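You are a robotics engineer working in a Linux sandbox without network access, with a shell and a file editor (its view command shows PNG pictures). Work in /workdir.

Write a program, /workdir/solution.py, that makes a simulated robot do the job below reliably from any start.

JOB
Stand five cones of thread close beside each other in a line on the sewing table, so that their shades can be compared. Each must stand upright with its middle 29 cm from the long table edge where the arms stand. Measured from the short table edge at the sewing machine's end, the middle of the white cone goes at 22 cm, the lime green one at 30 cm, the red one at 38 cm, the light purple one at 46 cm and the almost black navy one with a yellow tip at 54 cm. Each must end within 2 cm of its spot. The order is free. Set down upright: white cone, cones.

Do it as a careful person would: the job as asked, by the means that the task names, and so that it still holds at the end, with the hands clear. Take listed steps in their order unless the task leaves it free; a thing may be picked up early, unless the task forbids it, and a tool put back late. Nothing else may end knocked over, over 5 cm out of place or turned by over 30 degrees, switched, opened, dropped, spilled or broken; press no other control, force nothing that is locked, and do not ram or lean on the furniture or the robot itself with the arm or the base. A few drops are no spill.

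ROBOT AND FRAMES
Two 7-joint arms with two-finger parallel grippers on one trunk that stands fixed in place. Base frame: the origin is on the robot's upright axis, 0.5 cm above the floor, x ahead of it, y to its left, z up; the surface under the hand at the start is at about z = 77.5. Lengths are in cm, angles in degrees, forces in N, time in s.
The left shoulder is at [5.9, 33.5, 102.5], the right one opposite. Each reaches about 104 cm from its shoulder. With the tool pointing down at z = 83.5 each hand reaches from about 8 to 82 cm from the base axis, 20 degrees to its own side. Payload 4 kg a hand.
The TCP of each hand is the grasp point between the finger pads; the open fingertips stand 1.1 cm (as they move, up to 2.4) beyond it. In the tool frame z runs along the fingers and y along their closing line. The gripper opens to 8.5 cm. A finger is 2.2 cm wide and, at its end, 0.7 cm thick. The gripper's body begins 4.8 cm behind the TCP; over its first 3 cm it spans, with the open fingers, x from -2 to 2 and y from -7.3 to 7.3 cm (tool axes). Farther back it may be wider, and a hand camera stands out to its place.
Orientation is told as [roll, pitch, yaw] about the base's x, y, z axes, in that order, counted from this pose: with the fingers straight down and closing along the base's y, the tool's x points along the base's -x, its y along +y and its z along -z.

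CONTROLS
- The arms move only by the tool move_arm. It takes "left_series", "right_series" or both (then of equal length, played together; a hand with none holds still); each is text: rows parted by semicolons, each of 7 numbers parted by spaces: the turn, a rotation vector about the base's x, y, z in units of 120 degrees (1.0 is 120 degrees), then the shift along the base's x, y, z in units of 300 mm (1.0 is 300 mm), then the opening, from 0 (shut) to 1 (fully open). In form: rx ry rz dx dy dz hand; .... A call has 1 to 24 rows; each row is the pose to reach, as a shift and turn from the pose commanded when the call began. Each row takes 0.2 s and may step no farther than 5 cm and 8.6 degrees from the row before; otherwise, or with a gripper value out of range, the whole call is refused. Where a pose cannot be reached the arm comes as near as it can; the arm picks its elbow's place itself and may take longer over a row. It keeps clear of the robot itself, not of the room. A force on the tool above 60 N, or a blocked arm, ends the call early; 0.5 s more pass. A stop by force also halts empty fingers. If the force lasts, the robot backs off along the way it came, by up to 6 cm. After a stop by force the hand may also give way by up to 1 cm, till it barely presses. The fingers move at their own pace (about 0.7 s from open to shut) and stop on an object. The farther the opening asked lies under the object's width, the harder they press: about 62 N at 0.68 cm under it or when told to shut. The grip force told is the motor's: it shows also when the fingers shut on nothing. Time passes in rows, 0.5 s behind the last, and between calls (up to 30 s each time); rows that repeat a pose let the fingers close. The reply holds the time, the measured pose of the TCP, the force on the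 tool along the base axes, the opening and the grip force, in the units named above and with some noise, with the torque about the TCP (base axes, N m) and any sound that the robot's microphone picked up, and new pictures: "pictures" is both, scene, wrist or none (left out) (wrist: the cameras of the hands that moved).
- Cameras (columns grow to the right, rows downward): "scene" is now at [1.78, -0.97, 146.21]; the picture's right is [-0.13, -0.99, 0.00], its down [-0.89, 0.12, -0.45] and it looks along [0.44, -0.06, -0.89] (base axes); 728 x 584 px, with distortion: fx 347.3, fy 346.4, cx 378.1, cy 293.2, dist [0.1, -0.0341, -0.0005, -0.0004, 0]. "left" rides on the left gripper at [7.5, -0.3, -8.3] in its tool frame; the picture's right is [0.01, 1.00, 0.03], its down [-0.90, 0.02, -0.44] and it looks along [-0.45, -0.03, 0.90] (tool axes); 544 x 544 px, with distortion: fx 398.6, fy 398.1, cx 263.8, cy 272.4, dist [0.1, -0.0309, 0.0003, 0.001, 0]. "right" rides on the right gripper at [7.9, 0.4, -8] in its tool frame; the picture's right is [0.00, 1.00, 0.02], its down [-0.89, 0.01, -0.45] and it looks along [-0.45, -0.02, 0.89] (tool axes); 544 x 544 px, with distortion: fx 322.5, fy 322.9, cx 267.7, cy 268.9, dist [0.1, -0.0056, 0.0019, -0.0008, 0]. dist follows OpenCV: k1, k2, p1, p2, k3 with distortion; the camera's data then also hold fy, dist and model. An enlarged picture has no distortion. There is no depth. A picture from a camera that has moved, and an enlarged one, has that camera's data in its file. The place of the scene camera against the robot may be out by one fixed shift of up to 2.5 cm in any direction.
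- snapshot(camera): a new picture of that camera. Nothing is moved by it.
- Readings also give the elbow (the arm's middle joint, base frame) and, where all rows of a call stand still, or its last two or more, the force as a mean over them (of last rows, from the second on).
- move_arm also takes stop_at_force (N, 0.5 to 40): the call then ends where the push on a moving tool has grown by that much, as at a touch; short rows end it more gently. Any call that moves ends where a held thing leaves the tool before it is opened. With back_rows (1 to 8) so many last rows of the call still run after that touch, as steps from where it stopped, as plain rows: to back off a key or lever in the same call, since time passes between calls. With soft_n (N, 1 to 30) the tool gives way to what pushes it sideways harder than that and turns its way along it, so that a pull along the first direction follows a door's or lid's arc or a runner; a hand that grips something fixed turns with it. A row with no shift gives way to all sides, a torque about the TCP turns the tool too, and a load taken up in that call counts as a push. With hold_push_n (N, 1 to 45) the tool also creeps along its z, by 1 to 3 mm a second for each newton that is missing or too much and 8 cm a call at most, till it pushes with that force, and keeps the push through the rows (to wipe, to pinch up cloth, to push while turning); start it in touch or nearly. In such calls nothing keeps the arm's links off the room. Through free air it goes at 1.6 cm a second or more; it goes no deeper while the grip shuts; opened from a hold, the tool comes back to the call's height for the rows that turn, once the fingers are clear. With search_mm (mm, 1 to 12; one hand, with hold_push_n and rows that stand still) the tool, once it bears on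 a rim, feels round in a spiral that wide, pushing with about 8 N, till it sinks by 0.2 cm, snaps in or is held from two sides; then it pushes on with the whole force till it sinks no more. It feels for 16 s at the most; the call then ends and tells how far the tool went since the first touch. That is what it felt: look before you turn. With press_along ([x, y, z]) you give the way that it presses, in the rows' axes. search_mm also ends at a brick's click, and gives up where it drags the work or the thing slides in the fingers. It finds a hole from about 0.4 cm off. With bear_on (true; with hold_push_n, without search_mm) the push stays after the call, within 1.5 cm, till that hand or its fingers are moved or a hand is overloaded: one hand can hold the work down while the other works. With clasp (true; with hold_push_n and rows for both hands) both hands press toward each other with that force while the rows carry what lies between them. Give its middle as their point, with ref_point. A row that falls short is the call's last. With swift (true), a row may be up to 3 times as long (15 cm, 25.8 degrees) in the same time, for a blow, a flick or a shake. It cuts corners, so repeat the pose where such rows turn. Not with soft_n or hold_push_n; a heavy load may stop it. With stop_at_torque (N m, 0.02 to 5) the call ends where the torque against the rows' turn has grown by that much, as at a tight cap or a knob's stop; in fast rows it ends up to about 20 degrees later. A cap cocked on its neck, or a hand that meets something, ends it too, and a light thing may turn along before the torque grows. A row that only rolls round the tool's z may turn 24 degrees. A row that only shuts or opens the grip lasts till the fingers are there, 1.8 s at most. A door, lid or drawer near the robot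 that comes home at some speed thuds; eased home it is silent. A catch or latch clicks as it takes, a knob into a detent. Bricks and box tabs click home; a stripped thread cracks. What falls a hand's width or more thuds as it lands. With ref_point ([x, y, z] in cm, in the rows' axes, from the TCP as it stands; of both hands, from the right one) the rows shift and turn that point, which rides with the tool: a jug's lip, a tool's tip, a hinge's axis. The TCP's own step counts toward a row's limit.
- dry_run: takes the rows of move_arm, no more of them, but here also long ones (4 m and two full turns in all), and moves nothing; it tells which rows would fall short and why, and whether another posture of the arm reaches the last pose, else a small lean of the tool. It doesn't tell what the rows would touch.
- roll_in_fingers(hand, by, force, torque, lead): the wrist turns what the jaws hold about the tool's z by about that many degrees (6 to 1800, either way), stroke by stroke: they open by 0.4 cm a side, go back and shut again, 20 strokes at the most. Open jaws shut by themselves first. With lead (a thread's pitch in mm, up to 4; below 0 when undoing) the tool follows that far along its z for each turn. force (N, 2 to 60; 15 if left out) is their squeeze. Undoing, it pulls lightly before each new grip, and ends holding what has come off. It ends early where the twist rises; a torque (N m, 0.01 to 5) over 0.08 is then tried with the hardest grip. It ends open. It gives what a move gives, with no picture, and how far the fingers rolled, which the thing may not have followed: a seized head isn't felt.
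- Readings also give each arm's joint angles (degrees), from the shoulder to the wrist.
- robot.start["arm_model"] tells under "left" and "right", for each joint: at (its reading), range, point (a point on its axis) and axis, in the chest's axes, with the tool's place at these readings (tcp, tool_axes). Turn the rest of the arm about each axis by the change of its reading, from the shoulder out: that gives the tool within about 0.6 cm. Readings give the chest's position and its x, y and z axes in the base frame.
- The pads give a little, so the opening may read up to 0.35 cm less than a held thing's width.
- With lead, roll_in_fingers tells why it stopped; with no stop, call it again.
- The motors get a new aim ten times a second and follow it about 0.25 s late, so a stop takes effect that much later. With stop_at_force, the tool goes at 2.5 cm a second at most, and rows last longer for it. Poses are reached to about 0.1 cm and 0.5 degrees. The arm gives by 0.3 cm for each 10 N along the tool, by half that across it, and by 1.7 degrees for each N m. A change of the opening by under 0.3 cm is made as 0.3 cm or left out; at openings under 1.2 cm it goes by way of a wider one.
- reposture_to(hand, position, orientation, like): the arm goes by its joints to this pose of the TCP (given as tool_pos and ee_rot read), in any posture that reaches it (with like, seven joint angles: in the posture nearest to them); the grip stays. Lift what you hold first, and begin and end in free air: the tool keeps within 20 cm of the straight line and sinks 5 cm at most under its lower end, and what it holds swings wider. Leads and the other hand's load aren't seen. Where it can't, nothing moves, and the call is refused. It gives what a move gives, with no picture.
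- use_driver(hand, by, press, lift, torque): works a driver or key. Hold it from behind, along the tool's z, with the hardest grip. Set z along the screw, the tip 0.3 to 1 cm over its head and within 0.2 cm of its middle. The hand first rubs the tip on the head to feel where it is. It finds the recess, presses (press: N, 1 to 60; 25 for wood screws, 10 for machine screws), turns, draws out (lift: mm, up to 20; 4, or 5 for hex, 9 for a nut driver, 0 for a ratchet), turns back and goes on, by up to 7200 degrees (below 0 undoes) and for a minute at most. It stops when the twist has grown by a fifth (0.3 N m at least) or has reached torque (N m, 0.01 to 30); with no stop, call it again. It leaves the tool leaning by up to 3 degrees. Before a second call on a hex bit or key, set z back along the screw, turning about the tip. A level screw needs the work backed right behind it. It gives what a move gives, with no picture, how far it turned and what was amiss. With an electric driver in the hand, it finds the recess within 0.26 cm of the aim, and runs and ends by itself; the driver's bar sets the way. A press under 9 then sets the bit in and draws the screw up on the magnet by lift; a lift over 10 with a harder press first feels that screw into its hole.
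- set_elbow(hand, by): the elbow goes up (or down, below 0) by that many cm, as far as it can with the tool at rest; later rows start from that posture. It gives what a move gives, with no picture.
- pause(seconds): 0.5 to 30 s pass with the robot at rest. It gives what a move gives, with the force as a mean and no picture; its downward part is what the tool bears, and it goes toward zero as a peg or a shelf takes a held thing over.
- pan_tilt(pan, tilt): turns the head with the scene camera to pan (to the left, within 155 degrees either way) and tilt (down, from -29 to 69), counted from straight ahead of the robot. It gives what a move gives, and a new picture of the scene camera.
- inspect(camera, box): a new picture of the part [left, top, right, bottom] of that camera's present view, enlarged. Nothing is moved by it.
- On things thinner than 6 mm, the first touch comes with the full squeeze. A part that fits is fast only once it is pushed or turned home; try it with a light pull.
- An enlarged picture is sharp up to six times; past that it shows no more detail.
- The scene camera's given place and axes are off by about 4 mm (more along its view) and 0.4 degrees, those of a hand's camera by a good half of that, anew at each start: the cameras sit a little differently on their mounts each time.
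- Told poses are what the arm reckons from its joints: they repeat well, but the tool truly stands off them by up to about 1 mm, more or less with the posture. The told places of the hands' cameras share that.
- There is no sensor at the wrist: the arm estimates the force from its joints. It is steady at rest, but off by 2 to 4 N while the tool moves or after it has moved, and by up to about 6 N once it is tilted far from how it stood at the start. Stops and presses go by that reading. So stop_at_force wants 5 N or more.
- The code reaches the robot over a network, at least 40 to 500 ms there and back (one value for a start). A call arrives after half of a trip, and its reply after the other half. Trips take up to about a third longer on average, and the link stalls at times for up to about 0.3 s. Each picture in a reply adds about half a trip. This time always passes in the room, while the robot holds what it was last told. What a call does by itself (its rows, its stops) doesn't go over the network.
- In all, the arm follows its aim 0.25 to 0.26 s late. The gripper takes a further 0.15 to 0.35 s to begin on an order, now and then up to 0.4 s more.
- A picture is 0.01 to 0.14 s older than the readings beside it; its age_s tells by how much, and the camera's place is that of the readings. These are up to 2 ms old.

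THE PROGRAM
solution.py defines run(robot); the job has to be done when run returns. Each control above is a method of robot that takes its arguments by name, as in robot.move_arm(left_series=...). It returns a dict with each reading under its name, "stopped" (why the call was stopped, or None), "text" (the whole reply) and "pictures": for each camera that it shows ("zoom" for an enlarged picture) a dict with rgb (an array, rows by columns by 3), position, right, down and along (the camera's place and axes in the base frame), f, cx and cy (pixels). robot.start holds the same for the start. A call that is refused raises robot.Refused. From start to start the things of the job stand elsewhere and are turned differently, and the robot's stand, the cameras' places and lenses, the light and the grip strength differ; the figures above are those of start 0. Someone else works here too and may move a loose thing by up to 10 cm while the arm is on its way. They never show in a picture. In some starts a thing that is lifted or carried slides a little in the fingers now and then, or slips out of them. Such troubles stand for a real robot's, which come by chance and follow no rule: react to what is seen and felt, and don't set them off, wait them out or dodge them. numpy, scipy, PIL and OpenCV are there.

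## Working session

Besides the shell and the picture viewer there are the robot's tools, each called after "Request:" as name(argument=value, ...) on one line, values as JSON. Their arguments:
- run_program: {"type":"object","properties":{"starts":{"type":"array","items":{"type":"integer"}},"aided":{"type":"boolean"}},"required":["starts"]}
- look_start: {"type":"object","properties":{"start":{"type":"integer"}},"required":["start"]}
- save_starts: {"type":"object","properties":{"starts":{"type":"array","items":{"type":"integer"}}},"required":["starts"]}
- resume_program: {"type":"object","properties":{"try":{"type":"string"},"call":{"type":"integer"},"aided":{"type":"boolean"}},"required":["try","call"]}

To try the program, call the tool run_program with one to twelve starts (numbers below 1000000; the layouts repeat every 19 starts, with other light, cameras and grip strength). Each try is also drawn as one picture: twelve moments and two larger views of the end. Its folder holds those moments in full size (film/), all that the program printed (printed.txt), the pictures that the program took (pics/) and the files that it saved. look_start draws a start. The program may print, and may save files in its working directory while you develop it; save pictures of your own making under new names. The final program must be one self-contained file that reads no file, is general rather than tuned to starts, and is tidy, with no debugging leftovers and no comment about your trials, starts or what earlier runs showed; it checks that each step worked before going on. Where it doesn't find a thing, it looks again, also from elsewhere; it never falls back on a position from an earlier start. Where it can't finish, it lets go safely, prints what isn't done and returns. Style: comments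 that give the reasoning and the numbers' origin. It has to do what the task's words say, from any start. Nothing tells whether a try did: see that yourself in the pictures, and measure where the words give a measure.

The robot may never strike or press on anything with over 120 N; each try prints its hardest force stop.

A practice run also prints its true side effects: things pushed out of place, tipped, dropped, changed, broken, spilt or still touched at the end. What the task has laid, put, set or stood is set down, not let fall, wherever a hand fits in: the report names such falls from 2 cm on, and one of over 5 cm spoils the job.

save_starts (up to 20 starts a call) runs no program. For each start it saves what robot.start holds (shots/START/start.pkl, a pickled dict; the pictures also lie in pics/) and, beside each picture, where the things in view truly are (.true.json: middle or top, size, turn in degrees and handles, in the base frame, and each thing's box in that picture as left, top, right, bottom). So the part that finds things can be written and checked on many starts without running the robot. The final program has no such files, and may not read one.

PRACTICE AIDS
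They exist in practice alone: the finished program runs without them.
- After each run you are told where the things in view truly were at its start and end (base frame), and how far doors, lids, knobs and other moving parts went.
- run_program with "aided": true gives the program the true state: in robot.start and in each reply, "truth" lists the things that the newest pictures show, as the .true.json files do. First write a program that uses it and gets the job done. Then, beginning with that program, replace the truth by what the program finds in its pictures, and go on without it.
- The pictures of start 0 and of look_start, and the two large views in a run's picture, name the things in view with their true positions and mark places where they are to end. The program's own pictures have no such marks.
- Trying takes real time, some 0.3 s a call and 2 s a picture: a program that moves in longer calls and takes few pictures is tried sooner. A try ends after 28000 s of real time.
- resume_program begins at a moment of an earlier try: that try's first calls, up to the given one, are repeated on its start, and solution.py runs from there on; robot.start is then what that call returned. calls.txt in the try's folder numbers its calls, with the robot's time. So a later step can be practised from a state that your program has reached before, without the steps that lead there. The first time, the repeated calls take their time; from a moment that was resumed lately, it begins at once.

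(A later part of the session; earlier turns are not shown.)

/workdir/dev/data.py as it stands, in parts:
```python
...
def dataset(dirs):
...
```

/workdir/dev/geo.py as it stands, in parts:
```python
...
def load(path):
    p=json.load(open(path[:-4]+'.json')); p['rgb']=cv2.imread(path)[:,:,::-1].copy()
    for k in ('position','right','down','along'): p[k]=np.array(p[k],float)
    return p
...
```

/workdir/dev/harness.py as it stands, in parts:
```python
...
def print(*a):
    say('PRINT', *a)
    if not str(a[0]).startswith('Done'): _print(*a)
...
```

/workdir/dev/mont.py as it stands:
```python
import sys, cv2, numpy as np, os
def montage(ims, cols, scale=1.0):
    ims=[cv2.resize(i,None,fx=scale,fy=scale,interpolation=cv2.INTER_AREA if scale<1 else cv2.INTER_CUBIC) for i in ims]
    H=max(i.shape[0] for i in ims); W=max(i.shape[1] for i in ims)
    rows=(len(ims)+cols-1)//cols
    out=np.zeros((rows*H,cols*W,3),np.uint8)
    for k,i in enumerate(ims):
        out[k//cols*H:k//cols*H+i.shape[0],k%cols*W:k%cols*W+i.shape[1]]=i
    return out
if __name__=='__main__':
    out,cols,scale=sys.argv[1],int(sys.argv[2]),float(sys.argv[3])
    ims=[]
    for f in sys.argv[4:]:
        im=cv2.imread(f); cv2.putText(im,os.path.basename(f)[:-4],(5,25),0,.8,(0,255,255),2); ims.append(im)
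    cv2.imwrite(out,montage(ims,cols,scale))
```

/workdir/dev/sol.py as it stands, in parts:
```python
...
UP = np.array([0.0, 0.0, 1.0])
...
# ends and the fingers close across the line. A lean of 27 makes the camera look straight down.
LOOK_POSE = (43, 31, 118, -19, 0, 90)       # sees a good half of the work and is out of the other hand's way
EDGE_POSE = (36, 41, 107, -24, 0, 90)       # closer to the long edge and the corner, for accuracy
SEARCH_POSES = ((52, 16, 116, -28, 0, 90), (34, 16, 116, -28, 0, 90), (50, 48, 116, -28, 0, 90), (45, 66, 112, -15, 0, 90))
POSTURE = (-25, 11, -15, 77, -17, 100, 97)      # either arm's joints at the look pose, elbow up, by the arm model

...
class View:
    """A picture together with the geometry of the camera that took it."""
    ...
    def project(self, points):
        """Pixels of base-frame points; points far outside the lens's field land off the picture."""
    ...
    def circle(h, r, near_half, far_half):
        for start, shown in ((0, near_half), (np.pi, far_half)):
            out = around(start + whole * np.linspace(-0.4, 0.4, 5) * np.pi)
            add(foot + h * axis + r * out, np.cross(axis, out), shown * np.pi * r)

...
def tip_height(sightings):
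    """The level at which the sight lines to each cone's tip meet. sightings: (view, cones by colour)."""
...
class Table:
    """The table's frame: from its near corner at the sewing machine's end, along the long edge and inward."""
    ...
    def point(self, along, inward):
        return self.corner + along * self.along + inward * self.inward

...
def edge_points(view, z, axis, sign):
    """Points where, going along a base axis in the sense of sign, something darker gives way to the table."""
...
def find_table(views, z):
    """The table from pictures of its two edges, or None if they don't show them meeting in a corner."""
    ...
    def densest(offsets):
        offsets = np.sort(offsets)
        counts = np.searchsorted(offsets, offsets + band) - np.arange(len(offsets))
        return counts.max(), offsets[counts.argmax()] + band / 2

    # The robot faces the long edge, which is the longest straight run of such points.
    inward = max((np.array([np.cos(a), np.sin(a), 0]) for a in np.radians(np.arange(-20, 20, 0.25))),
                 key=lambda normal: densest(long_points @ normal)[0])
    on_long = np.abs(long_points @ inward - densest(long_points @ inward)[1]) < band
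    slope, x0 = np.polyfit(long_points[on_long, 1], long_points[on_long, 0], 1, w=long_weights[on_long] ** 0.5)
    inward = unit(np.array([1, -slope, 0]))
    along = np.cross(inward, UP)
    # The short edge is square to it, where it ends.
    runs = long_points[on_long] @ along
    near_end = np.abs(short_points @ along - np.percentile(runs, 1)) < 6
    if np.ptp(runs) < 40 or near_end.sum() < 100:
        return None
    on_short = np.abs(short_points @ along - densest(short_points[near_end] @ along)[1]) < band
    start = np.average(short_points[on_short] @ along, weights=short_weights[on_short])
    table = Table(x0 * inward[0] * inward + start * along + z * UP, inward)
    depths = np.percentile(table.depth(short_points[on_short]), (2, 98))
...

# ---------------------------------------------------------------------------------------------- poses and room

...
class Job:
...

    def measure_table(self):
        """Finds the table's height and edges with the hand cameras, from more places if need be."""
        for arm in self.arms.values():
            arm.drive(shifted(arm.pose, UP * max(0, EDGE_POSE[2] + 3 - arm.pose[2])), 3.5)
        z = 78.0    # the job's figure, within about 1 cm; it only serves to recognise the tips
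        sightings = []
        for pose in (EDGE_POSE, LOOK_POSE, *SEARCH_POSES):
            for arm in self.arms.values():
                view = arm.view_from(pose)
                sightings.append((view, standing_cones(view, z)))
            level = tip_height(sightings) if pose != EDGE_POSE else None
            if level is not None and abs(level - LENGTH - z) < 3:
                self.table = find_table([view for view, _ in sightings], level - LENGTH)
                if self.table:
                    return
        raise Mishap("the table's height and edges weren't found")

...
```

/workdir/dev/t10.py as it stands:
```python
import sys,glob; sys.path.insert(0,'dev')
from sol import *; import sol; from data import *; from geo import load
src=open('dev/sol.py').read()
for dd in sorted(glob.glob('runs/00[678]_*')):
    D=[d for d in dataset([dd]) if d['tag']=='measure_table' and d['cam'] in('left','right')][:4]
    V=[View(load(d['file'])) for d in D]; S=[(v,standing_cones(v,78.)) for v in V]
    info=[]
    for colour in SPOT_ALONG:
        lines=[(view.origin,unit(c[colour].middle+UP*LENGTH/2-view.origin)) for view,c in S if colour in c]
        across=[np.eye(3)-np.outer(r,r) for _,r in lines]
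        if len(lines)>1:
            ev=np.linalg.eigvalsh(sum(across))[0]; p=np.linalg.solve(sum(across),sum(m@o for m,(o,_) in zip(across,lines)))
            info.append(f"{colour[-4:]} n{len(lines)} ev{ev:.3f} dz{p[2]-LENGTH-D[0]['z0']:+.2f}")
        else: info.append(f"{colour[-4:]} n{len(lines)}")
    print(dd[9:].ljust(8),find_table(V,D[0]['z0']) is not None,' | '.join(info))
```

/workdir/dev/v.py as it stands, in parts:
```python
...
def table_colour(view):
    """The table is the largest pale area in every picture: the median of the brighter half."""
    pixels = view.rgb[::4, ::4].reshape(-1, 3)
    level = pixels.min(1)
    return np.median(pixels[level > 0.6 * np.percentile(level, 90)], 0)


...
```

Request:
run_program(starts=[6,9,10,1003,2011,3013], aided=true)

```text
start 6: the program ran to its end; ended at 216 s after 204 calls; force stops 0; side effects: none; picture: runs/009_start6/film.png
truly, at the start (base frame, cm): cone of thread middle [46.4, 20.4, 83.0], turned 83.0 degrees; table behind the tape measure top [59.2, -3.3, 77.2], turned 83.0 degrees; cone of thread middle [43.4, -5.5, 82.9], turned 83.0 degrees; cone of thread middle [43.9, 7.6, 83.0], turned 83.0 degrees; cone of thread middle [52.3, -28.0, 83.0], turned -152.0 degrees; cone of thread middle [41.3, -23.9, 82.9], turned 157.0 degrees; upper satin facing middle [67.6, 23.9, 77.3], its own corners [[73.0, 15.1, 77.3], [74.8, 31.2, 77.3], [62.2, 32.7, 77.3], [60.3, 16.7, 77.3]], 100% lying open; lower satin facing middle [67.6, 23.7, 77.3], its own corners [[73.5, 14.5, 77.3], [75.4, 31.4, 77.3], [61.6, 33.0, 77.3], [59.7, 16.2, 77.3]], 100% lying open; glitter sleeve piece middle [72.8, -45.8, 77.4], its own corners [[83.3, -73.6, 77.5], [84.2, -51.3, 77.3], [61.0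, -26.7, 77.3], [58.0, -41.9, 77.5]], 100% lying open; black crepe offcut middle [59.7, -53.0, 77.3], its own corners [[70.4, -53.7, 77.3], [68.4, -47.3, 77.3], [56.8, -42.2, 77.3], [50.2, -65.1, 77.3]], 100% lying open; glitter edged snippet middle [78.6, -38.4, 77.3], its own corners [[78.6, -41.4, 77.3], [81.3, -37.7, 77.3], [76.1, -37.3, 77.3], [76.8, -40.5, 77.3]], 100% lying open; tape measure middle [78.0, -10.1, 77.8], its own corners [[94.5, -37.3, 77.6], [86.2, -2.3, 77.3], [86.0, -2.2, 79.2], [93.2, -38.7, 77.4]], 79% lying open; lid middle [84.8, 2.4, 97.1], turned 83.0 degrees; water bottle middle [84.8, 2.4, 87.4], turned 83.0 degrees; dark trimming middle [80.3, 2.9, 77.3], its own corners [[80.9, 1.7, 77.3], [80.6, 4.5, 77.3], [79.4, 3.5, 77.3], [79.2, 2.3, 77.3]], 100% lying open
truly, at the end (base frame, cm): cone of thread middle [59.7, 13.3, 83.0], turned 83.0 degrees; table behind the tape measure top [59.2, -3.3, 77.2], turned 83.0 degrees; cone of thread middle [58.8, 5.4, 82.9], turned 84.0 degrees; cone of thread middle [57.8, -2.6, 83.0], turned 81.0 degrees; cone of thread middle [57.0, -10.4, 83.0], turned -153.0 degrees; cone of thread middle [56.1, -18.6, 82.9], turned 158.0 degrees
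spot err white [-0.06, 0.57, 0.11] navy [0.24, 0.53, 0.11] scene shift [0.93, 1.01, -0.65]
Looking again: the white cone slid in the fingers
TRUE off [0.5, 0.6, 0.5, 0.7, 0.5] tilt [0, 0, 0, 0, 0] rounds 7

start 9: the program ran to its end; ended at 194 s after 162 calls; force stops 0; side effects: none; picture: runs/009_start9/film.png
truly, at the start (base frame, cm): cone of thread middle [41.7, 21.1, 84.0], turned 87.0 degrees; table behind the tape measure top [55.8, -1.8, 78.3], turned 87.0 degrees; cone of thread middle [40.1, -4.8, 83.9], turned 87.0 degrees; cone of thread middle [39.9, 8.2, 84.0], turned 87.0 degrees; cone of thread middle [42.4, -34.8, 84.0], turned 71.0 degrees; cone of thread middle [30.6, -14.6, 83.9], turned 165.0 degrees; upper satin facing middle [62.7, 25.9, 78.4], its own corners [[68.5, 17.4, 78.4], [69.5, 33.6, 78.4], [56.7, 34.4, 78.4], [55.8, 18.2, 78.4]], 100% lying open; lower satin facing middle [62.7, 25.7, 78.3], its own corners [[69.1, 16.8, 78.3], [70.1, 33.8, 78.3], [56.2, 34.6, 78.3], [55.2, 17.7, 78.3]], 100% lying open; lid middle [81.0, 5.3, 98.1], turned 87.0 degrees; water bottle middle [81.0, 5.3, 88.4], turned 87.0 degrees; black crepe offcut middle [59.0, -51.4, 78.3], its own corners [[69.7, -51.5, 78.3], [67.4, -45.1, 78.3], [55.5, -40.7, 78.3], [50.2, -64.0, 78.3]], 100% lying open; dark trimming middle [76.5, 5.6, 78.3], its own corners [[77.1, 4.5, 78.3], [76.7, 7.2, 78.3], [75.5, 6.1, 78.3], [75.4, 4.9, 78.3]], 100% lying open; glitter sleeve piece middle [71.8, -43.5, 78.4], its own corners [[83.8, -70.6, 78.5], [83.4, -48.3, 78.4], [58.9, -25.0, 78.4], [56.7, -40.4, 78.5]], 100% lying open; glitter trimming middle [81.9, 10.9, 78.4], its own corners [[82.8, 8.1, 78.3], [85.1, 12.0, 78.3], [79.5, 13.2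, 78.3], [79.2, 10.2, 78.3]], 100% lying open; glitter edged snippet middle [77.1, -35.7, 78.3], its own corners [[77.3, -38.7, 78.3], [79.8, -34.9, 78.3], [74.5, -34.8, 78.3], [75.4, -37.9, 78.3]], 100% lying open
truly, at the end (base frame, cm): cone of thread middle [55.5, 14.8, 84.0], turned 86.0 degrees; table behind the tape measure top [55.8, -1.8, 78.3], turned 87.0 degrees; cone of thread middle [55.1, 6.9, 83.9], turned 86.0 degrees; cone of thread middle [54.7, -1.2, 84.0], turned 87.0 degrees; cone of thread middle [54.1, -8.8, 84.0], turned 71.0 degrees; cone of thread middle [53.6, -16.9, 83.9], turned 163.0 degrees; upper satin facing middle [62.7, 25.9, 78.4], its own corners [[68.5, 17.4, 78.4], [69.5, 33.6, 78.4], [56.7, 34.4, 78.4], [55.8, 18.2, 78.4]], 100% lying open; lower satin facing middle [62.7, 25.7, 78.3], its own corners [[69.1, 16.8, 78.3], [70.1, 33.8, 78.3], [56.2, 34.6, 78.3], [55.2, 17.7, 78.3]], 100% lying open
spot err white [0.47, 0.73, 0.13] navy [0.28, 0.74, 0.13] scene shift [-1.0, 0.39, -1.29]
TRUE off [0.7, 0.7, 0.7, 0.9, 0.8] tilt [0, 0, 0, 0, 0] rounds 5

start 10: the program ran to its end; ended at 221 s after 189 calls; force stops 0; side effects: none; picture: runs/009_start10/film.png
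truly, at the start (base frame, cm): cone of thread middle [41.0, 31.0, 84.7], turned 95.0 degrees; table behind the tape measure top [58.4, 10.5, 79.0], turned 95.0 degrees; cone of thread middle [43.3, 5.1, 84.6], turned 95.0 degrees; cone of thread middle [41.2, 18.0, 84.7], turned 95.0 degrees; cone of thread middle [55.6, -14.2, 84.7], turned 120.0 degrees; cone of thread middle [32.1, -6.3, 84.6], turned 35.0 degrees; upper satin facing middle [61.1, 38.8, 79.1], its own corners [[68.2, 31.3, 79.1], [66.7, 47.4, 79.1], [54.0, 46.3, 79.1], [55.4, 30.2, 79.1]], 100% lying open; lower satin facing middle [61.1, 38.6, 79.0], its own corners [[68.7, 30.8, 79.0], [67.2, 47.7, 79.0], [53.4, 46.5, 79.0], [54.9, 29.6, 79.0]], 100% lying open; lid middle [82.3, 21.2, 98.8], turned 95.0 degrees; water bottle middle [82.3, 21.2, 89.1], turned 95.0 degrees
truly, at the end (base frame, cm): cone of thread middle [55.4, 26.6, 84.7], turned 95.0 degrees; cone of thread middle [56.2, 18.6, 84.6], turned 95.0 degrees; cone of thread middle [56.8, 10.5, 84.7], turned 92.0 degrees; cone of thread middle [57.5, 3.4, 84.7], turned 119.0 degrees; cone of thread middle [58.1, -4.7, 84.6], turned 36.0 degrees; upper satin facing middle [61.1, 38.8, 79.1], its own corners [[68.2, 31.3, 79.1], [66.7, 47.4, 79.1], [54.0, 46.3, 79.1], [55.4, 30.2, 79.1]], 100% lying open; lower satin facing middle [61.1, 38.6, 79.0], its own corners [[68.7, 30.8, 79.0], [67.2, 47.7, 79.0], [53.4, 46.5, 79.0], [54.9, 29.6, 79.0]], 100% lying open; lid middle [82.3, 21.2, 98.8], turned 95.0 degrees
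spot err white [-0.13, 0.68, -0.59] navy [-0.08, 0.68, -0.59] scene shift [-1.5, -0.1, -1.55]
Looking again: the red cone slid in the fingers
TRUE off [0.3, 0.3, 0.2, 1.0, 0.9] tilt [0, 0, 0, 0, 0] rounds 6

start 1003: the program ran to its end; ended at 262 s after 230 calls; force stops 0; side effects: none; picture: runs/009_start1003/film.png
truly, at the start (base frame, cm): cone of thread middle [41.4, 27.3, 83.5], turned 93.0 degrees; table behind the tape measure top [58.1, 6.2, 77.8], turned 93.0 degrees; cone of thread middle [42.9, 1.3, 83.4], turned 93.0 degrees; cone of thread middle [41.1, 14.2, 83.5], turned 93.0 degrees; cone of thread middle [52.7, -33.4, 83.5], turned -15.0 degrees; cone of thread middle [38.2, -23.5, 83.4], turned 171.0 degrees; lid middle [82.3, 16.2, 97.6], turned 93.0 degrees; lower satin facing middle [61.7, 34.3, 77.8], its own corners [[69.1, 26.2, 77.8], [68.1, 43.2, 77.8], [54.2, 42.4, 77.8], [55.2, 25.4, 77.8]], 100% lying open; upper satin facing middle [61.7, 34.5, 77.9], its own corners [[68.5, 26.8, 77.9], [67.5, 42.9, 77.9], [54.8, 42.2, 77.9], [55.7, 26.0, 77.9]], 100% lying open
truly, at the end (base frame, cm): cone of thread middle [56.1, 22.2, 83.5], turned 93.0 degrees; table behind the tape measure top [58.1, 6.2, 77.8], turned 93.0 degrees; cone of thread middle [56.6, 14.3, 83.4], turned 94.0 degrees; cone of thread middle [57.1, 6.2, 83.5], turned 93.0 degrees; cone of thread middle [57.5, -2.0, 83.5], turned -12.0 degrees; cone of thread middle [58.0, -10.0, 83.4], turned 166.0 degrees; upper satin facing middle [61.7, 34.5, 77.9], its own corners [[68.5, 26.8, 77.9], [67.5, 42.9, 77.9], [54.8, 42.2, 77.9], [55.7, 26.0, 77.9]], 100% lying open; lower satin facing middle [61.7, 34.3, 77.8], its own corners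 [[69.1, 26.2, 77.8], [68.1, 43.2, 77.8], [54.2, 42.4, 77.8], [55.2, 25.4, 77.8]], 100% lying open
spot err white [0.37, -0.04, -0.0] navy [0.43, -0.04, -0.0] scene shift [0.55, -1.37, -2.15]
Looking again: the light purple cone slid in the fingers
Looking again: the light purple cone slipped out
TRUE off [0.4, 0.5, 0.5, 0.5, 0.6] tilt [0, 0, 0, 0, 0] rounds 8

start 2011: the program ran to its end; ended at 82 s after 46 calls; force stops 0; side effects: none; picture: runs/009_start2011/film.png
truly, at the start (base frame, cm): cone of thread middle [38.1, 18.6, 84.6], turned 87.0 degrees; table behind the tape measure top [52.6, -4.1, 78.9], turned 87.0 degrees; cone of thread middle [36.9, -7.4, 84.5], turned 87.0 degrees; cone of thread middle [36.5, 5.6, 84.6], turned 87.0 degrees; cone of thread middle [42.5, -36.7, 84.6], turned 165.0 degrees; cone of thread middle [31.7, -17.8, 84.5], turned -111.0 degrees; lid middle [77.7, 3.4, 98.7], turned 87.0 degrees; lower satin facing middle [59.1, 23.5, 78.9], its own corners [[65.6, 14.7, 78.9], [66.3, 31.7, 78.9], [52.4, 32.3, 78.9], [51.7, 15.3, 78.9]], 100% lying open; upper satin facing middle [59.0, 23.7, 79.0], its own corners [[65.1, 15.3, 79.0], [65.7, 31.4, 79.0], [53.0, 32.0, 79.0], [52.3, 15.9, 79.0]], 100% lying open; black crepe offcut middle [56.6, -53.7, 78.9], its own corners [[67.3, -53.6, 78.9], [64.8, -47.3, 78.9], [52.9, -43.1, 78.9], [47.9, -66.4, 78.9]], 100% lying open; glitter sleeve piece middle [69.2, -45.6, 79.0], its own corners [[81.6, -72.5, 79.2], [80.9, -50.2, 79.0], [56.0, -27.3, 79.0], [54.1, -42.7, 79.1]], 100% lying open; water bottle middle [77.7, 3.4, 89.0], turned 87.0 degrees; dark trimming middle [73.2, 3.6, 78.9], its own corners [[73.8, 2.4, 78.9], [73.4, 5.1, 78.9], [72.2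, 4.1, 78.9], [72.1, 2.9, 78.9]], 100% lying open; glitter edged snippet middle [74.4, -37.7, 78.9], its own corners [[74.6, -40.7, 78.9], [77.1, -36.8, 78.9], [71.8, -36.8, 78.9], [72.7, -40.0, 78.9]], 100% lying open; tape measure middle [71.8, -9.6, 79.4], its own corners [[90.2, -35.5, 79.2], [79.4, -1.2, 78.9], [79.2, -1.1, 80.8], [89.0, -37.0, 79.0]], 79% lying open; glitter trimming middle [78.5, 9.0, 79.0], its own corners [[79.5, 6.2, 78.9], [81.7, 10.1, 78.9], [76.1, 11.2, 78.9], [75.8, 8.2, 78.9]], 100% lying open
truly, at the end (base frame, cm): cone of thread middle [38.1, 18.6, 84.6], turned 87.0 degrees; table behind the tape measure top [52.6, -4.1, 78.9], turned 87.0 degrees; cone of thread middle [36.9, -7.4, 84.5], turned 87.0 degrees; cone of thread middle [36.5, 5.6, 84.6], turned 87.0 degrees; cone of thread middle [42.5, -36.7, 84.6], turned 165.0 degrees; cone of thread middle [31.7, -17.8, 84.5], turned -111.0 degrees; upper satin facing middle [59.0, 23.7, 79.0], its own corners [[65.1, 15.3, 79.0], [65.7, 31.4, 79.0], [53.0, 32.0, 79.0], [52.3, 15.9, 79.0]], 100% lying open; lower satin facing middle [59.1, 23.5, 78.9], its own corners [[65.6, 14.7, 78.9], [66.3, 31.7, 78.9], [52.4, 32.3, 78.9], [51.7, 15.3, 78.9]], 100% lying open
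Stopped: the table's height and edges weren't found
Not done: the white cone wasn't found.
Not done: the lime green cone wasn't found.
Not done: the red cone wasn't found.
Not done: the light purple cone wasn't found.
Not done: the navy cone wasn't found.
TRUE off [15.4, 18.5, 17.5, 26.0, 18.7] tilt [0, 0, 0, 0, 0] rounds 0

start 3013: the program ran to its end; ended at 312 s after 197 calls; force stops 0; side effects: none; picture: runs/009_start3013/film.png
truly, at the start (base frame, cm): cone of thread middle [44.0, 31.0, 82.8], turned 92.0 degrees; table behind the tape measure top [60.2, 9.4, 77.1], turned 92.0 degrees; cone of thread middle [44.8, 5.0, 82.7], turned 92.0 degrees; cone of thread middle [43.4, 18.0, 82.8], turned 92.0 degrees; cone of thread middle [55.7, -4.7, 82.8], turned 135.0 degrees; cone of thread middle [43.2, -2.6, 82.7], turned -40.0 degrees; upper satin facing middle [64.5, 37.6, 77.2], its own corners [[71.2, 29.7, 77.2], [70.6, 45.9, 77.2], [57.9, 45.5, 77.2], [58.4, 29.3, 77.2]], 100% lying open; lower satin facing middle [64.6, 37.4, 77.1], its own corners [[71.7, 29.1, 77.1], [71.2, 46.1, 77.1], [57.3, 45.7, 77.1], [57.8, 28.7, 77.1]], 100% lying open; black crepe offcut middle [67.8, -39.7, 77.1], its own corners [[78.4, -38.9, 77.1], [75.5, -32.8, 77.1], [63.3, -29.4, 77.1], [60.1, -53.0, 77.1]], 100% lying open; glitter sleeve piece middle [79.8, -30.7, 77.3], its own corners [[94.1, -56.6, 77.4], [91.8, -34.5, 77.2], [65.3, -13.5, 77.2], [64.5, -28.9, 77.3]], 100% lying open; lid middle [84.6, 18.7, 96.9], turned 92.0 degrees; glitter edged snippet middle [84.4, -22.5, 77.1], its own corners [[84.8, -25.5, 77.1], [87.0, -21.4, 77.1], [81.8, -21.8, 77.1], [82.9, -24.8, 77.1]], 100% lying open; tape measure middle [79.7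, 5.4, 77.6], its own corners [[100.0, -19.1, 77.4], [86.7, 14.3, 77.1], [86.5, 14.3, 79.0], [98.9, -20.7, 77.2]], 79% lying open; water bottle middle [84.6, 18.7, 87.2], turned 92.0 degrees; dark trimming middle [80.1, 18.6, 77.1], its own corners [[80.8, 17.5, 77.2], [80.2, 20.2, 77.1], [79.1, 19.1, 77.1], [79.1, 17.8, 77.2]], 100% lying open
truly, at the end (base frame, cm): cone of thread middle [58.3, 25.7, 82.8], turned 101.0 degrees; table behind the tape measure top [60.2, 9.4, 77.1], turned 92.0 degrees; cone of thread middle [58.5, 17.7, 82.7], turned 92.0 degrees; cone of thread middle [58.7, 9.8, 82.8], turned 95.0 degrees; cone of thread middle [59.0, 1.4, 82.8], turned 135.0 degrees; cone of thread middle [59.1, -6.8, 82.7], turned -40.0 degrees
spot err white [0.15, 0.35, 0.31] navy [-0.25, 0.34, 0.31] scene shift [0.63, -0.35, -1.54]
Looking again: the white cone slid in the fingers
Looking again: the red cone slid in the fingers
TRUE off [0.4, 0.4, 0.5, 0.1, 0.2] tilt [0, 0, 0, 0, 0] rounds 7
```

```bash
cd /workdir; sed -i "s#runs/00\[678\]_\*#runs/009_*#" dev/t10.py; python dev/t10.py; python dev/mont.py dev/m0.png 4 0.6 $(ls runs/009_start2011/pics/*.png | grep -e left -e right | sed -n 3,10p)
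```

```text
start10  True hite n2 ev0.081 dz-0.19 | reen n0 | red n1 | rple n1 | navy n1
start1003 True hite n2 ev0.086 dz-0.13 | reen n0 | red n1 | rple n2 ev0.082 dz+0.08 | navy n2 ev0.087 dz-0.00
start2011 False hite n1 | reen n1 | red n0 | rple n2 ev0.072 dz-0.00 | navy n1
start3013 True hite n2 ev0.081 dz+0.35 | reen n1 | red n2 ev0.089 dz+0.27 | rple n1 | navy n1
start6   True hite n2 ev0.090 dz+0.26 | reen n1 | red n1 | rple n2 ev0.086 dz+0.11 | navy n2 ev0.087 dz+0.08
start9   True hite n2 ev0.094 dz+0.03 | reen n1 | red n1 | rple n2 ev0.071 dz+0.24 | navy n1
```

View /workdir/dev/m0.png

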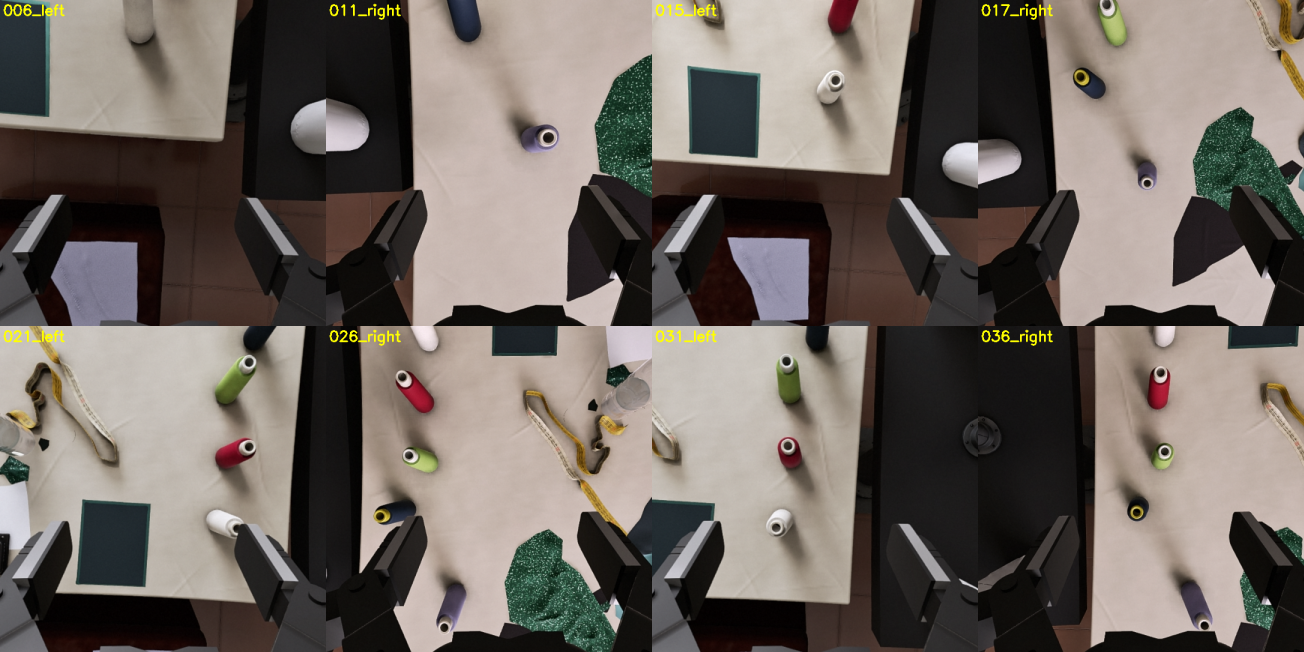

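```bash
cd /workdir; cat > dev/t11.py <<'E'
import sys,glob; sys.path.insert(0,'dev')
from sol import *; import sol; from data import *; from geo import load; from mont import montage
def table_of(d):
    T=d['table']; a=np.radians(T['yaw']-90); ex=np.array([np.cos(a),np.sin(a),0]); al=np.cross(ex,UP)
    return Table(np.array(T['top'])-30.5*ex-38*al,ex)
D=[d for d in dataset([sys.argv[1]]) if d['tag']=='measure_table' and d['cam'] in('left','right')][:8]
ims=[]; T=table_of(D[0])
for d in D:
    v=View(load(d['file'])); im=cv2.imread(d['file']); o=[]
    for (ax,sg),col in zip(((0,1),(1,-1)),((0,0,255),(0,255,0))):
        P=edge_points(v,d['z0'],ax,sg)
        for p in v.project(P): cv2.circle(im,(int(p[0]),int(p[1])),2,col,-1)
        e=(P-T.corner)@(T.inward if ax==0 else T.along); o.append((len(P),int((abs(e)<1).sum())))
    print(d['file'][-12:],v.table_colour.round(),o); ims.append(im)
cv2.imwrite('dev/m0.png',montage(ims,4,.6))
E
python dev/t11.py runs/009_start2011
```

```text
006_left.png [162. 152. 148.] [(392, 141), (456, 243)]
11_right.png [198. 183. 176.] [(514, 308), (284, 0)]
015_left.png [200. 192. 182.] [(815, 219), (622, 262)]
17_right.png [192. 177. 170.] [(912, 360), (614, 0)]
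021_left.png [191. 184. 175.] [(1197, 301), (902, 165)]
26_right.png [194. 178. 168.] [(1229, 337), (702, 0)]
031_left.png [191. 184. 175.] [(931, 369), (621, 189)]
36_right.png [191. 176. 166.] [(817, 454), (415, 0)]
```

View /workdir/dev/m0.png

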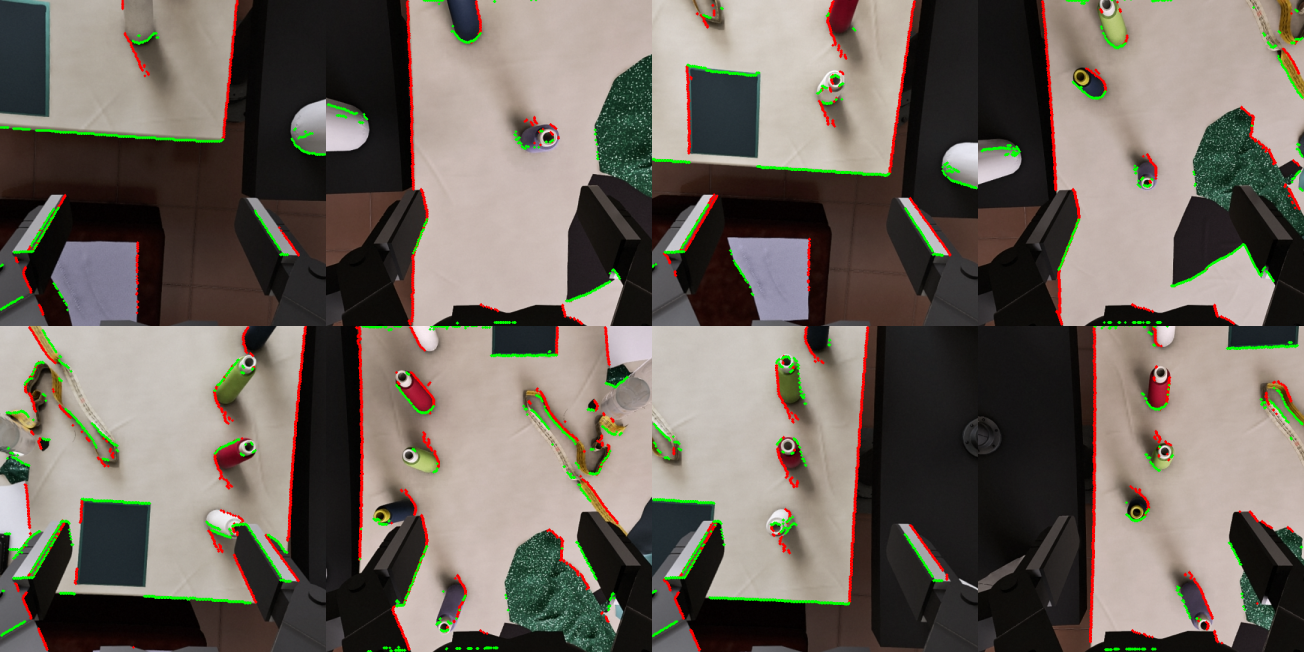

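```bash
cd /workdir; python - <<'E'
s=open('dev/sol.py').read()
def rep(a,b,n=1):
    global s
    assert s.count(a)==n,(a,s.count(a)); s=s.replace(a,b)
a=s.index("    # The short edge is square to it, where it ends."); b=s.index("# ---------------------------------------------------------------------------------------------- poses and room")
s=s[:a]+'''    foot = x0 * inward[0] * inward
    # The short edge is square to it, at a place where the long one runs on to one side but not to the other.
    runs = np.sort(long_points[on_long] @ along)
    offsets, depths = short_points @ along, (short_points - foot) @ inward
    before, after = (np.searchsorted(runs, offsets + k + 5) - np.searchsorted(runs, offsets + k) for k in (-6.5, 0))
    possible = (after > 20) & (before < after / 4) & (depths > 0)
    if np.ptp(runs) < 40 or not possible.any():
        return None
    on_short = (np.abs(offsets - densest(offsets[possible])[1]) < band) & (depths > 0)
    # It has to show all the way from the corner, at 7 points to the cm in each picture.
    if np.histogram(depths[on_short], (0, 5, 10, 15))[0].min() < 15:
        return None
    return Table(foot + np.average(offsets[on_short], weights=short_weights[on_short]) * along + z * UP, inward)


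'''+s[b:]
rep("LOOK_POSE = (43, 31, 118, -19, 0, 90) ","LOOK_POSE = (43, 31, 118, -35, 0, 90) ")
rep("EDGE_POSE = (36, 41, 107, -24, 0, 90)       # closer to the long edge and the corner, for accuracy",
    "EDGE_POSE = (36, 35, 107, -24, 0, 90)       # near the corner, but with the camera inside it: no side face shows")
rep("POSTURE = (-25, 11, -15, 77, -17, 100, 97)  ","POSTURE = (-36, 10, -15, 77, -30, 100, 108) ")
rep('''        for pose in (EDGE_POSE, LOOK_POSE, *SEARCH_POSES):''','''        for count, pose in enumerate((EDGE_POSE, LOOK_POSE, *SEARCH_POSES), 1):''')
rep('''            level = tip_height(sightings) if pose != EDGE_POSE else None''',
'''            # From the third pose on, both hands have seen the same cones, and so their sight lines cross widely.
            level = tip_height(sightings) if count >= 3 else None''')
open('dev/sol.py','w').write(s)
E
cat > dev/t12.py <<'E'
import sys,glob; sys.path.insert(0,'dev')
from sol import *; import sol; from data import *; from geo import load
def table_of(d):
    T=d['table']; a=np.radians(T['yaw']-90); ex=np.array([np.cos(a),np.sin(a),0]); al=np.cross(ex,UP)
    return Table(np.array(T['top'])-30.5*ex-38*al,ex)
for dd in sorted(sum((glob.glob(g) for g in sys.argv[1:]),[])):
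    D=[d for d in dataset([dd]) if d['tag']=='measure_table' and d['cam'] in('left','right')]
    V=[View(load(d['file'])) for d in D]; T=table_of(D[0]); o=[]
    for sub in [V[:2],V[2:4]]+[V[:n] for n in range(4,len(V)+1,2)]:
        t=find_table(sub,T.z); o.append('None' if t is None else str((t.point(38,29)-T.point(38,29))[:2].round(1)))
    print(dd[5:].ljust(14),*o)
E
python dev/t12.py 'runs/00[6789]_*'; grep -h -A12 "slid\|slipped" runs/009_start1003/steps.txt | grep -v -e snapshot -e inspect -e "('at'.*off" | sed 's/ J \[[^]]*\]//' | cut -c1-200 | head -50
```

```text
006_start0     [0.1 0.4] [0.2 0.4] [0.1 0.4]
007_start1     [0.  0.7] [0.  0.7] [0.  0.7]
007_start2     [0.2 0.5] None [0.2 0.4]
007_start4     [0.4 0.5] [0.5 0.3] [0.5 0.4]
007_start5     [0.4 0.4] None [0.4 0.4] [0.4 0.3]
007_start6     [0.1 0.6] [0.1 0.6] [0.1 0.6]
007_start7     [0.2 0.3] [0.2 0.2] [0.2 0.3]
007_start8     [0.3 0.4] [0.2 0.2] [0.3 0.4] [0.3 0.2]
007_start9     [0.3 0.8] [0.3 0.7] [0.3 0.7]
008_start12    [0.1 0.3] [0.  0.3] [0.1 0.3]
008_start14    [0.1 0.5] [0.2 0.3] [0.2 0.4]
008_start17    [0.1 0.2] [0.1 0. ] [0.1 0.1]
009_start10    [0.1 0.5] [0.1 0.5] [0.1 0.5] [0.1 0.5]
009_start1003  [0.4 0. ] [ 0.4 -0.1] [ 0.4 -0. ]
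009_start2011  [0.3 0.7] [0.3 0.4] [0.3 0.6] [0.3 0.5] [0.3 0.4] [0.3 0.4] [0.3 0.4]
009_start3013  [-0.1  0.5] [-0.1  0.4] [-0.1  0.4]
009_start6     [0.1 0.6] [0.1 0.5] [0.1 0.6]
009_start9     [0.3 0.8] [0.3 0.7] [0.3 0.8]
 187.9 #166 carry RAISED Mishap('the light purple cone slid in the fingers')
 187.9 #167 HELD ('at', [52.31, -30.72], 'err', [-0.09, 0.18, 0.14], 'tilt', 0.2, 0, 'm', 0.54) expected ('at', [52.35, -30.39], 'err', [-0.05, 0.51, 2.63], 'tilt', 0.2, 0, 'm', 0.57)
 189.4 #168     move right [52.31, -30.43, 88.51] [0.3, -0.1, -86.9] gap 3.51 51.7 F [-2.5, 1.7, 0.1] ["stopped in row 1 (right hand): the force on the tool changed by as much as was asked; the comman
 190.6 #169     move right [52.29, -30.43, 88.51] [0.2, -0.1, -86.9] gap 3.51 51.6 F [-2.8, 2.2, 0.1] ["stopped in row 1 (right hand): the force on the tool changed by as much as was asked; the comman
 190.6 #169 SET_DOWN cpu 0.2 
 190.6 #169 PRINT Looking again: the light purple cone slid in the fingers
 192.0 #170     move right [52.3, -30.42, 88.51] [0.3, -0.1, -86.9] gap 6.59 0.0 F [-1.5, 2.7, -1.4] 
 193.5 #171     move right [52.26, -30.47, 98.05] [0.3, -0.1, -86.9] gap 6.59 0.0 F [-0.8, 1.4, -0.3] 
 194.7 #172     move right [49.5, -30.59, 105.73] [0.4, -0.1, -86.9] gap 6.59 0.1 F [-0.3, 1.3, -1.0] 
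 195.9 #173     move right [49.51, -30.61, 105.76] [0.3, -0.1, -86.9] gap 8.51 0.0 F [-0.3, 1.2, -0.7] 
 198.0 #174     repo right [43.03, -30.97, 118.03] [0.0, 18.8, -90.1] gap 8.51 0.0 F [1.3, 3.7, 0.6] 
 198.0 #177 SURVEY cpu 0.6 
--
 216.4 #191 carry RAISED Mishap('the light purple cone slipped out')
 216.4 #191 PRINT Looking again: the light purple cone slipped out
 217.9 #192     move right [51.07, -21.94, 88.25] [0.4, 0.4, -86.6] gap 6.59 0.1 F [-1.3, 0.3, -1.5] 
 220.1 #193     move right [51.0, -22.0, 97.72] [0.3, 0.4, -86.6] gap 6.59 0.1 F [-0.9, 0.7, -0.4] 
 221.3 #194     move right [48.57, -24.72, 105.88] [0.5, 0.5, -86.6] gap 6.59 0.1 F [-1.3, 0.4, -1.5] 
 222.7 #195     move right [48.58, -24.71, 105.84] [0.4, 0.4, -86.6] gap 8.47 0.1 F [-1.0, 0.0, -1.3] 
 224.7 #196     repo right [43.05, -31.0, 118.02] [0.1, 19.1, -90.2] gap 8.47 0.0 F [0.6, 2.3, -0.1] 
 224.7 #199 SURVEY cpu 0.6 
```

```bash
cd /workdir; for a in "1003 slipped 7 14" "3013 white.cone.slid 4 4" "3013 red.cone.slid 4 4" "6 slid 3 4" "10 slid 3 4"; do set -- $a; echo "== $1"; grep -m1 -B$3 -A$4 "RAISED.*$2" runs/009_start$1/steps.txt | grep -v -e snapshot -e inspect | sed 's/ J \[[^]]*\]//' | cut -c1-170; done; grep -A6 "#199 SURVEY" runs/009_start1003/steps.txt | cut -c1-150; grep -h NEXT_MOVE runs/009_start6/steps.txt runs/009_start1003/steps.txt| sed 's/.*\], \(.[a-z ]*., (\)/\1/' | cut -c1-160
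```

```text
== 1003
 210.4 #187     dry every row is in reach
 212.6 #188     move right [52.34, -30.86, 88.34] [-0.1, 0.0, -86.7] gap 3.72 51.7 F [-1.5, 1.7, -2.6] 
 213.7 #189     move right [51.89, -27.83, 88.28] [0.0, -0.1, -86.6] gap 3.72 50.8 F [-1.0, 1.6, -1.5] 
 214.7 #190     move right [51.49, -25.05, 88.31] [-0.1, -0.1, -86.6] gap 3.72 50.6 F [-1.1, 0.4, -3.7] 
 216.4 #191     move right [51.09, -21.91, 88.34] [0.3, -0.1, -86.6] gap 3.19 51.7 F [-0.2, -0.3, 0.3] 
 216.4 #191 carry RAISED Mishap('the light purple cone slipped out')
 216.4 #191 PRINT Looking again: the light purple cone slipped out
 217.9 #192     move right [51.07, -21.94, 88.25] [0.4, 0.4, -86.6] gap 6.59 0.1 F [-1.3, 0.3, -1.5] 
 220.1 #193     move right [51.0, -22.0, 97.72] [0.3, 0.4, -86.6] gap 6.59 0.1 F [-0.9, 0.7, -0.4] 
 221.3 #194     move right [48.57, -24.72, 105.88] [0.5, 0.5, -86.6] gap 6.59 0.1 F [-1.3, 0.4, -1.5] 
 222.7 #195     move right [48.58, -24.71, 105.84] [0.4, 0.4, -86.6] gap 8.47 0.1 F [-1.0, 0.0, -1.3] 
 224.7 #196     repo right [43.05, -31.0, 118.02] [0.1, 19.1, -90.2] gap 8.47 0.0 F [0.6, 2.3, -0.1] 
 224.7 #199 SURVEY cpu 0.6 
            navy ('at', [57.83, -9.94], 'err', [-0.17, 0.06, 0.1], 'tilt', 0.0, 0, 'm', 0.7) off 0.06
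            light purple ('at', [51.24, -23.63], 'err', [-0.06, 0.07, -0.0], 'tilt', 0.0, 0, 'm', 0.64) off 22.59
            white ('at', [56.47, 22.11], 'err', [0.37, -0.09, -0.0], 'tilt', 0.0, 0, 'm', 0.58) off 0.34
            red ('at', [57.32, 6.08], 'err', [0.22, -0.12, -0.0], 'tilt', 0.0, 0, 'm', 0.71) off 0.32
== 3013
  98.2 #56     move left [43.91, 30.88, 87.95] [0.2, 0.1, 91.3] gap 3.82 88.6 F [-0.1, 0.9, -1.0] 
  99.5 #57     move left [46.84, 29.94, 87.87] [0.3, 0.0, 91.3] gap 3.82 88.5 F [-1.0, -0.2, 0.0] 
 100.8 #58     move left [49.68, 28.73, 87.95] [0.2, 0.0, 91.2] gap 3.82 88.6 F [0.4, 0.0, -0.8] 
 102.3 #59     move left [52.58, 27.81, 87.97] [0.6, 0.0, 91.3] gap 3.67 0.0 F [0.6, 0.1, 0.0] 
 102.3 #59 carry RAISED Mishap('the white cone slid in the fingers')
 102.3 #60 HELD ('at', [52.54, 27.84], 'err', [-0.06, 0.04, 0.22], 'tilt', 0.9, 1, 'm', 0.37) expected ('at', [52.55, 27.86], 'err', [-0.05, 0.06, 2.72], 'tilt', 0.3, 1, 
 104.6 #61     move left [52.55, 27.81, 87.99] [0.7, 0.1, 91.3] gap 3.6 89.4 F [-1.6, -0.5, 0.2] ["stopped in row 1 (left hand): the force on the tool changed by as much 
 106.2 #62     move left [52.59, 27.81, 87.99] [0.6, 0.1, 91.3] gap 3.6 88.6 F [-0.7, 0.9, 0.4] ["stopped in row 1 (left hand): the force on the tool changed by as much a
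== 3013
 207.9 #130     dry every row is in reach
 211.6 #131     move left [43.29, 17.96, 87.89] [0.2, 0.1, 91.3] gap 3.82 84.9 F [-0.4, 0.4, -0.5] 
 213.0 #132     move left [45.96, 16.52, 87.83] [0.3, 0.0, 91.3] gap 3.67 0.1 F [-0.3, 1.0, -0.7] 
 213.0 #132 carry RAISED Mishap('the red cone slid in the fingers')
 213.0 #133 HELD ('at', [45.84, 16.46], 'err', [-0.06, -0.04, 0.42], 'tilt', 0.3, 0, 'm', 0.57) expected ('at', [45.95, 16.59], 'err', [0.05, 0.09, 2.63], 'tilt', 0.1, 0,
 215.4 #134     move left [45.94, 16.54, 87.86] [0.3, 0.0, 91.2] gap 3.6 85.6 F [-1.0, 0.7, 0.3] ["stopped in row 1 (left hand): the force on the tool changed by as much 
 216.9 #135     move left [45.97, 16.53, 87.86] [0.3, 0.1, 91.3] gap 3.6 85.6 F [-0.1, 0.8, 0.7] ["stopped in row 1 (left hand): the force on the tool changed by as much 
== 6
  30.0 #31     dry every row is in reach
  31.7 #32     move left [46.35, 20.38, 87.86] [0.1, 0.4, 83.6] gap 3.65 16.8 F [-1.4, 0.6, 0.7] 
  31.7 #32 carry RAISED Mishap('the white cone slid in the fingers')
  31.7 #33 HELD ('at', [46.27, 20.31], 'err', [-0.13, 0.01, 0.27], 'tilt', 0.4, 0, 'm', 0.56) expected ('at', [46.34, 20.32], 'err', [-0.06, 0.02, 2.62], 'tilt', 0.2, 0, 
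  33.0 #34     move left [46.33, 20.39, 87.85] [0.4, 0.3, 83.6] gap 3.65 20.7 F [-2.3, 1.2, 1.4] ["stopped in row 1 (left hand): the force on the tool changed by as much 
  34.1 #35     move left [46.34, 20.39, 87.85] [0.5, 0.3, 83.5] gap 3.65 20.7 F [-1.2, 0.5, 1.2] ["stopped in row 1 (left hand): the force on the tool changed by as much 
== 10
  77.6 #65     dry every row is in reach
  79.7 #66     move left [40.97, 18.46, 88.93] [0.1, -0.1, 95.2] gap 3.68 6.7 F [-1.4, -0.5, 4.4] 
  79.7 #66 carry RAISED Mishap('the red cone slid in the fingers')
  79.7 #67 HELD ('at', [40.87, 18.21], 'err', [-0.13, 0.21, -0.01], 'tilt', 0.7, 0, 'm', 0.6) expected ('at', [40.97, 18.43], 'err', [-0.03, 0.43, 1.9], 'tilt', 0.0, 0, '
  81.2 #68     move left [40.96, 18.46, 88.95] [0.1, -0.1, 95.3] gap 3.68 63.5 F [1.0, 1.0, 1.6] ["stopped in row 1 (left hand): the force on the tool changed by as much 
  82.3 #69     move left [40.95, 18.44, 88.95] [0.1, -0.1, 95.2] gap 3.68 63.6 F [0.1, -0.2, 1.8] ["stopped in row 1 (left hand): the force on the tool changed by as much
 224.7 #199 SURVEY cpu 0.6 
            navy ('at', [57.83, -9.94], 'err', [-0.17, 0.06, 0.1], 'tilt', 0.0, 0, 'm', 0.7) off 0.06
            light purple ('at', [51.24, -23.63], 'err', [-0.06, 0.07, -0.0], 'tilt', 0.0, 0, 'm', 0.64) off 22.59
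            white ('at', [56.47, 22.11], 'err', [0.37, -0.09, -0.0], 'tilt', 0.0, 0, 'm', 0.58) off 0.34
            red ('at', [57.32, 6.08], 'err', [0.22, -0.12, -0.0], 'tilt', 0.0, 0, 'm', 0.71) off 0.32
            lime green ('at', [56.79, 14.15], 'err', [0.19, -0.15, 0.1], 'tilt', 0.0, 0, 'm', 0.65) off 0.24
 224.7 #200     dry every row is in reach
'white', ('left', [46.45, 20.4, 85.31, 0.0, 0.0, 83.53], [59.61, 13.33, 85.31, 0.0, 0.0, 83.53]))
'white', ('left', [46.49, 20.39, 85.31, 0.0, 0.0, 83.53], [59.61, 13.33, 85.31, 0.0, 0.0, 83.53]))
'navy', ('right', [41.1, -24.02, 85.31, 0.0, 0.0, -96.47], [56.0, -18.46, 85.31, 0.0, 0.0, -96.47]))
'navy', ('right', [54.81, -19.07, 85.31, 0.0, 0.0, -96.47], [56.0, -18.46, 85.31, 0.0, 0.0, -96.47]))
'red', ('left', [43.84, 7.55, 85.31, 0.0, 0.0, 83.53], [57.8, -2.56, 85.31, 0.0, 0.0, 83.53]))
'light purple', ('right', [52.19, -28.17, 85.31, 0.0, 0.0, -96.47], [56.9, -10.51, 85.31, 0.0, 0.0, -96.47]))
'lime green', ('right', [43.18, -5.62, 85.31, 0.0, 0.0, -96.47], [58.7, 5.38, 85.31, 0.0, 0.0, -96.47]))
'white', ('left', [41.78, 27.09, 85.8, 0.0, 0.0, 93.11], [56.14, 22.06, 85.8, 0.0, 0.0, 93.11]))
'red', ('left', [41.43, 14.1, 85.8, 0.0, 0.0, 93.11], [57.0, 6.08, 85.8, 0.0, 0.0, 93.11]))
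'lime green', ('left', [42.98, 1.2, 85.8, 0.0, 0.0, 93.11], [56.57, 14.07, 85.8, 0.0, 0.0, 93.11]))
'navy', ('right', [38.15, -23.39, 85.8, 0.0, 0.0, -86.89], [57.87, -9.89, 85.8, 0.0, 0.0, -86.89]))
'navy', ('right', [56.26, -11.35, 85.8, 0.0, 0.0, -86.89], [57.87, -9.89, 85.8, 0.0, 0.0, -86.89]))
'light purple', ('right', [52.68, -33.24, 85.8, 0.0, 0.0, -86.89], [57.44, -1.91, 85.8, 0.0, 0.0, -86.89]))
'light purple', ('right', [52.29, -30.79, 85.8, 0.0, 0.0, -86.89], [57.44, -1.91, 85.8, 0.0, 0.0, -86.89]))
'light purple', ('right', [51.24, -23.63, 85.8, 0.0, 0.0, -86.89], [57.44, -1.91, 85.8, 0.0, 0.0, -86.89]))
```

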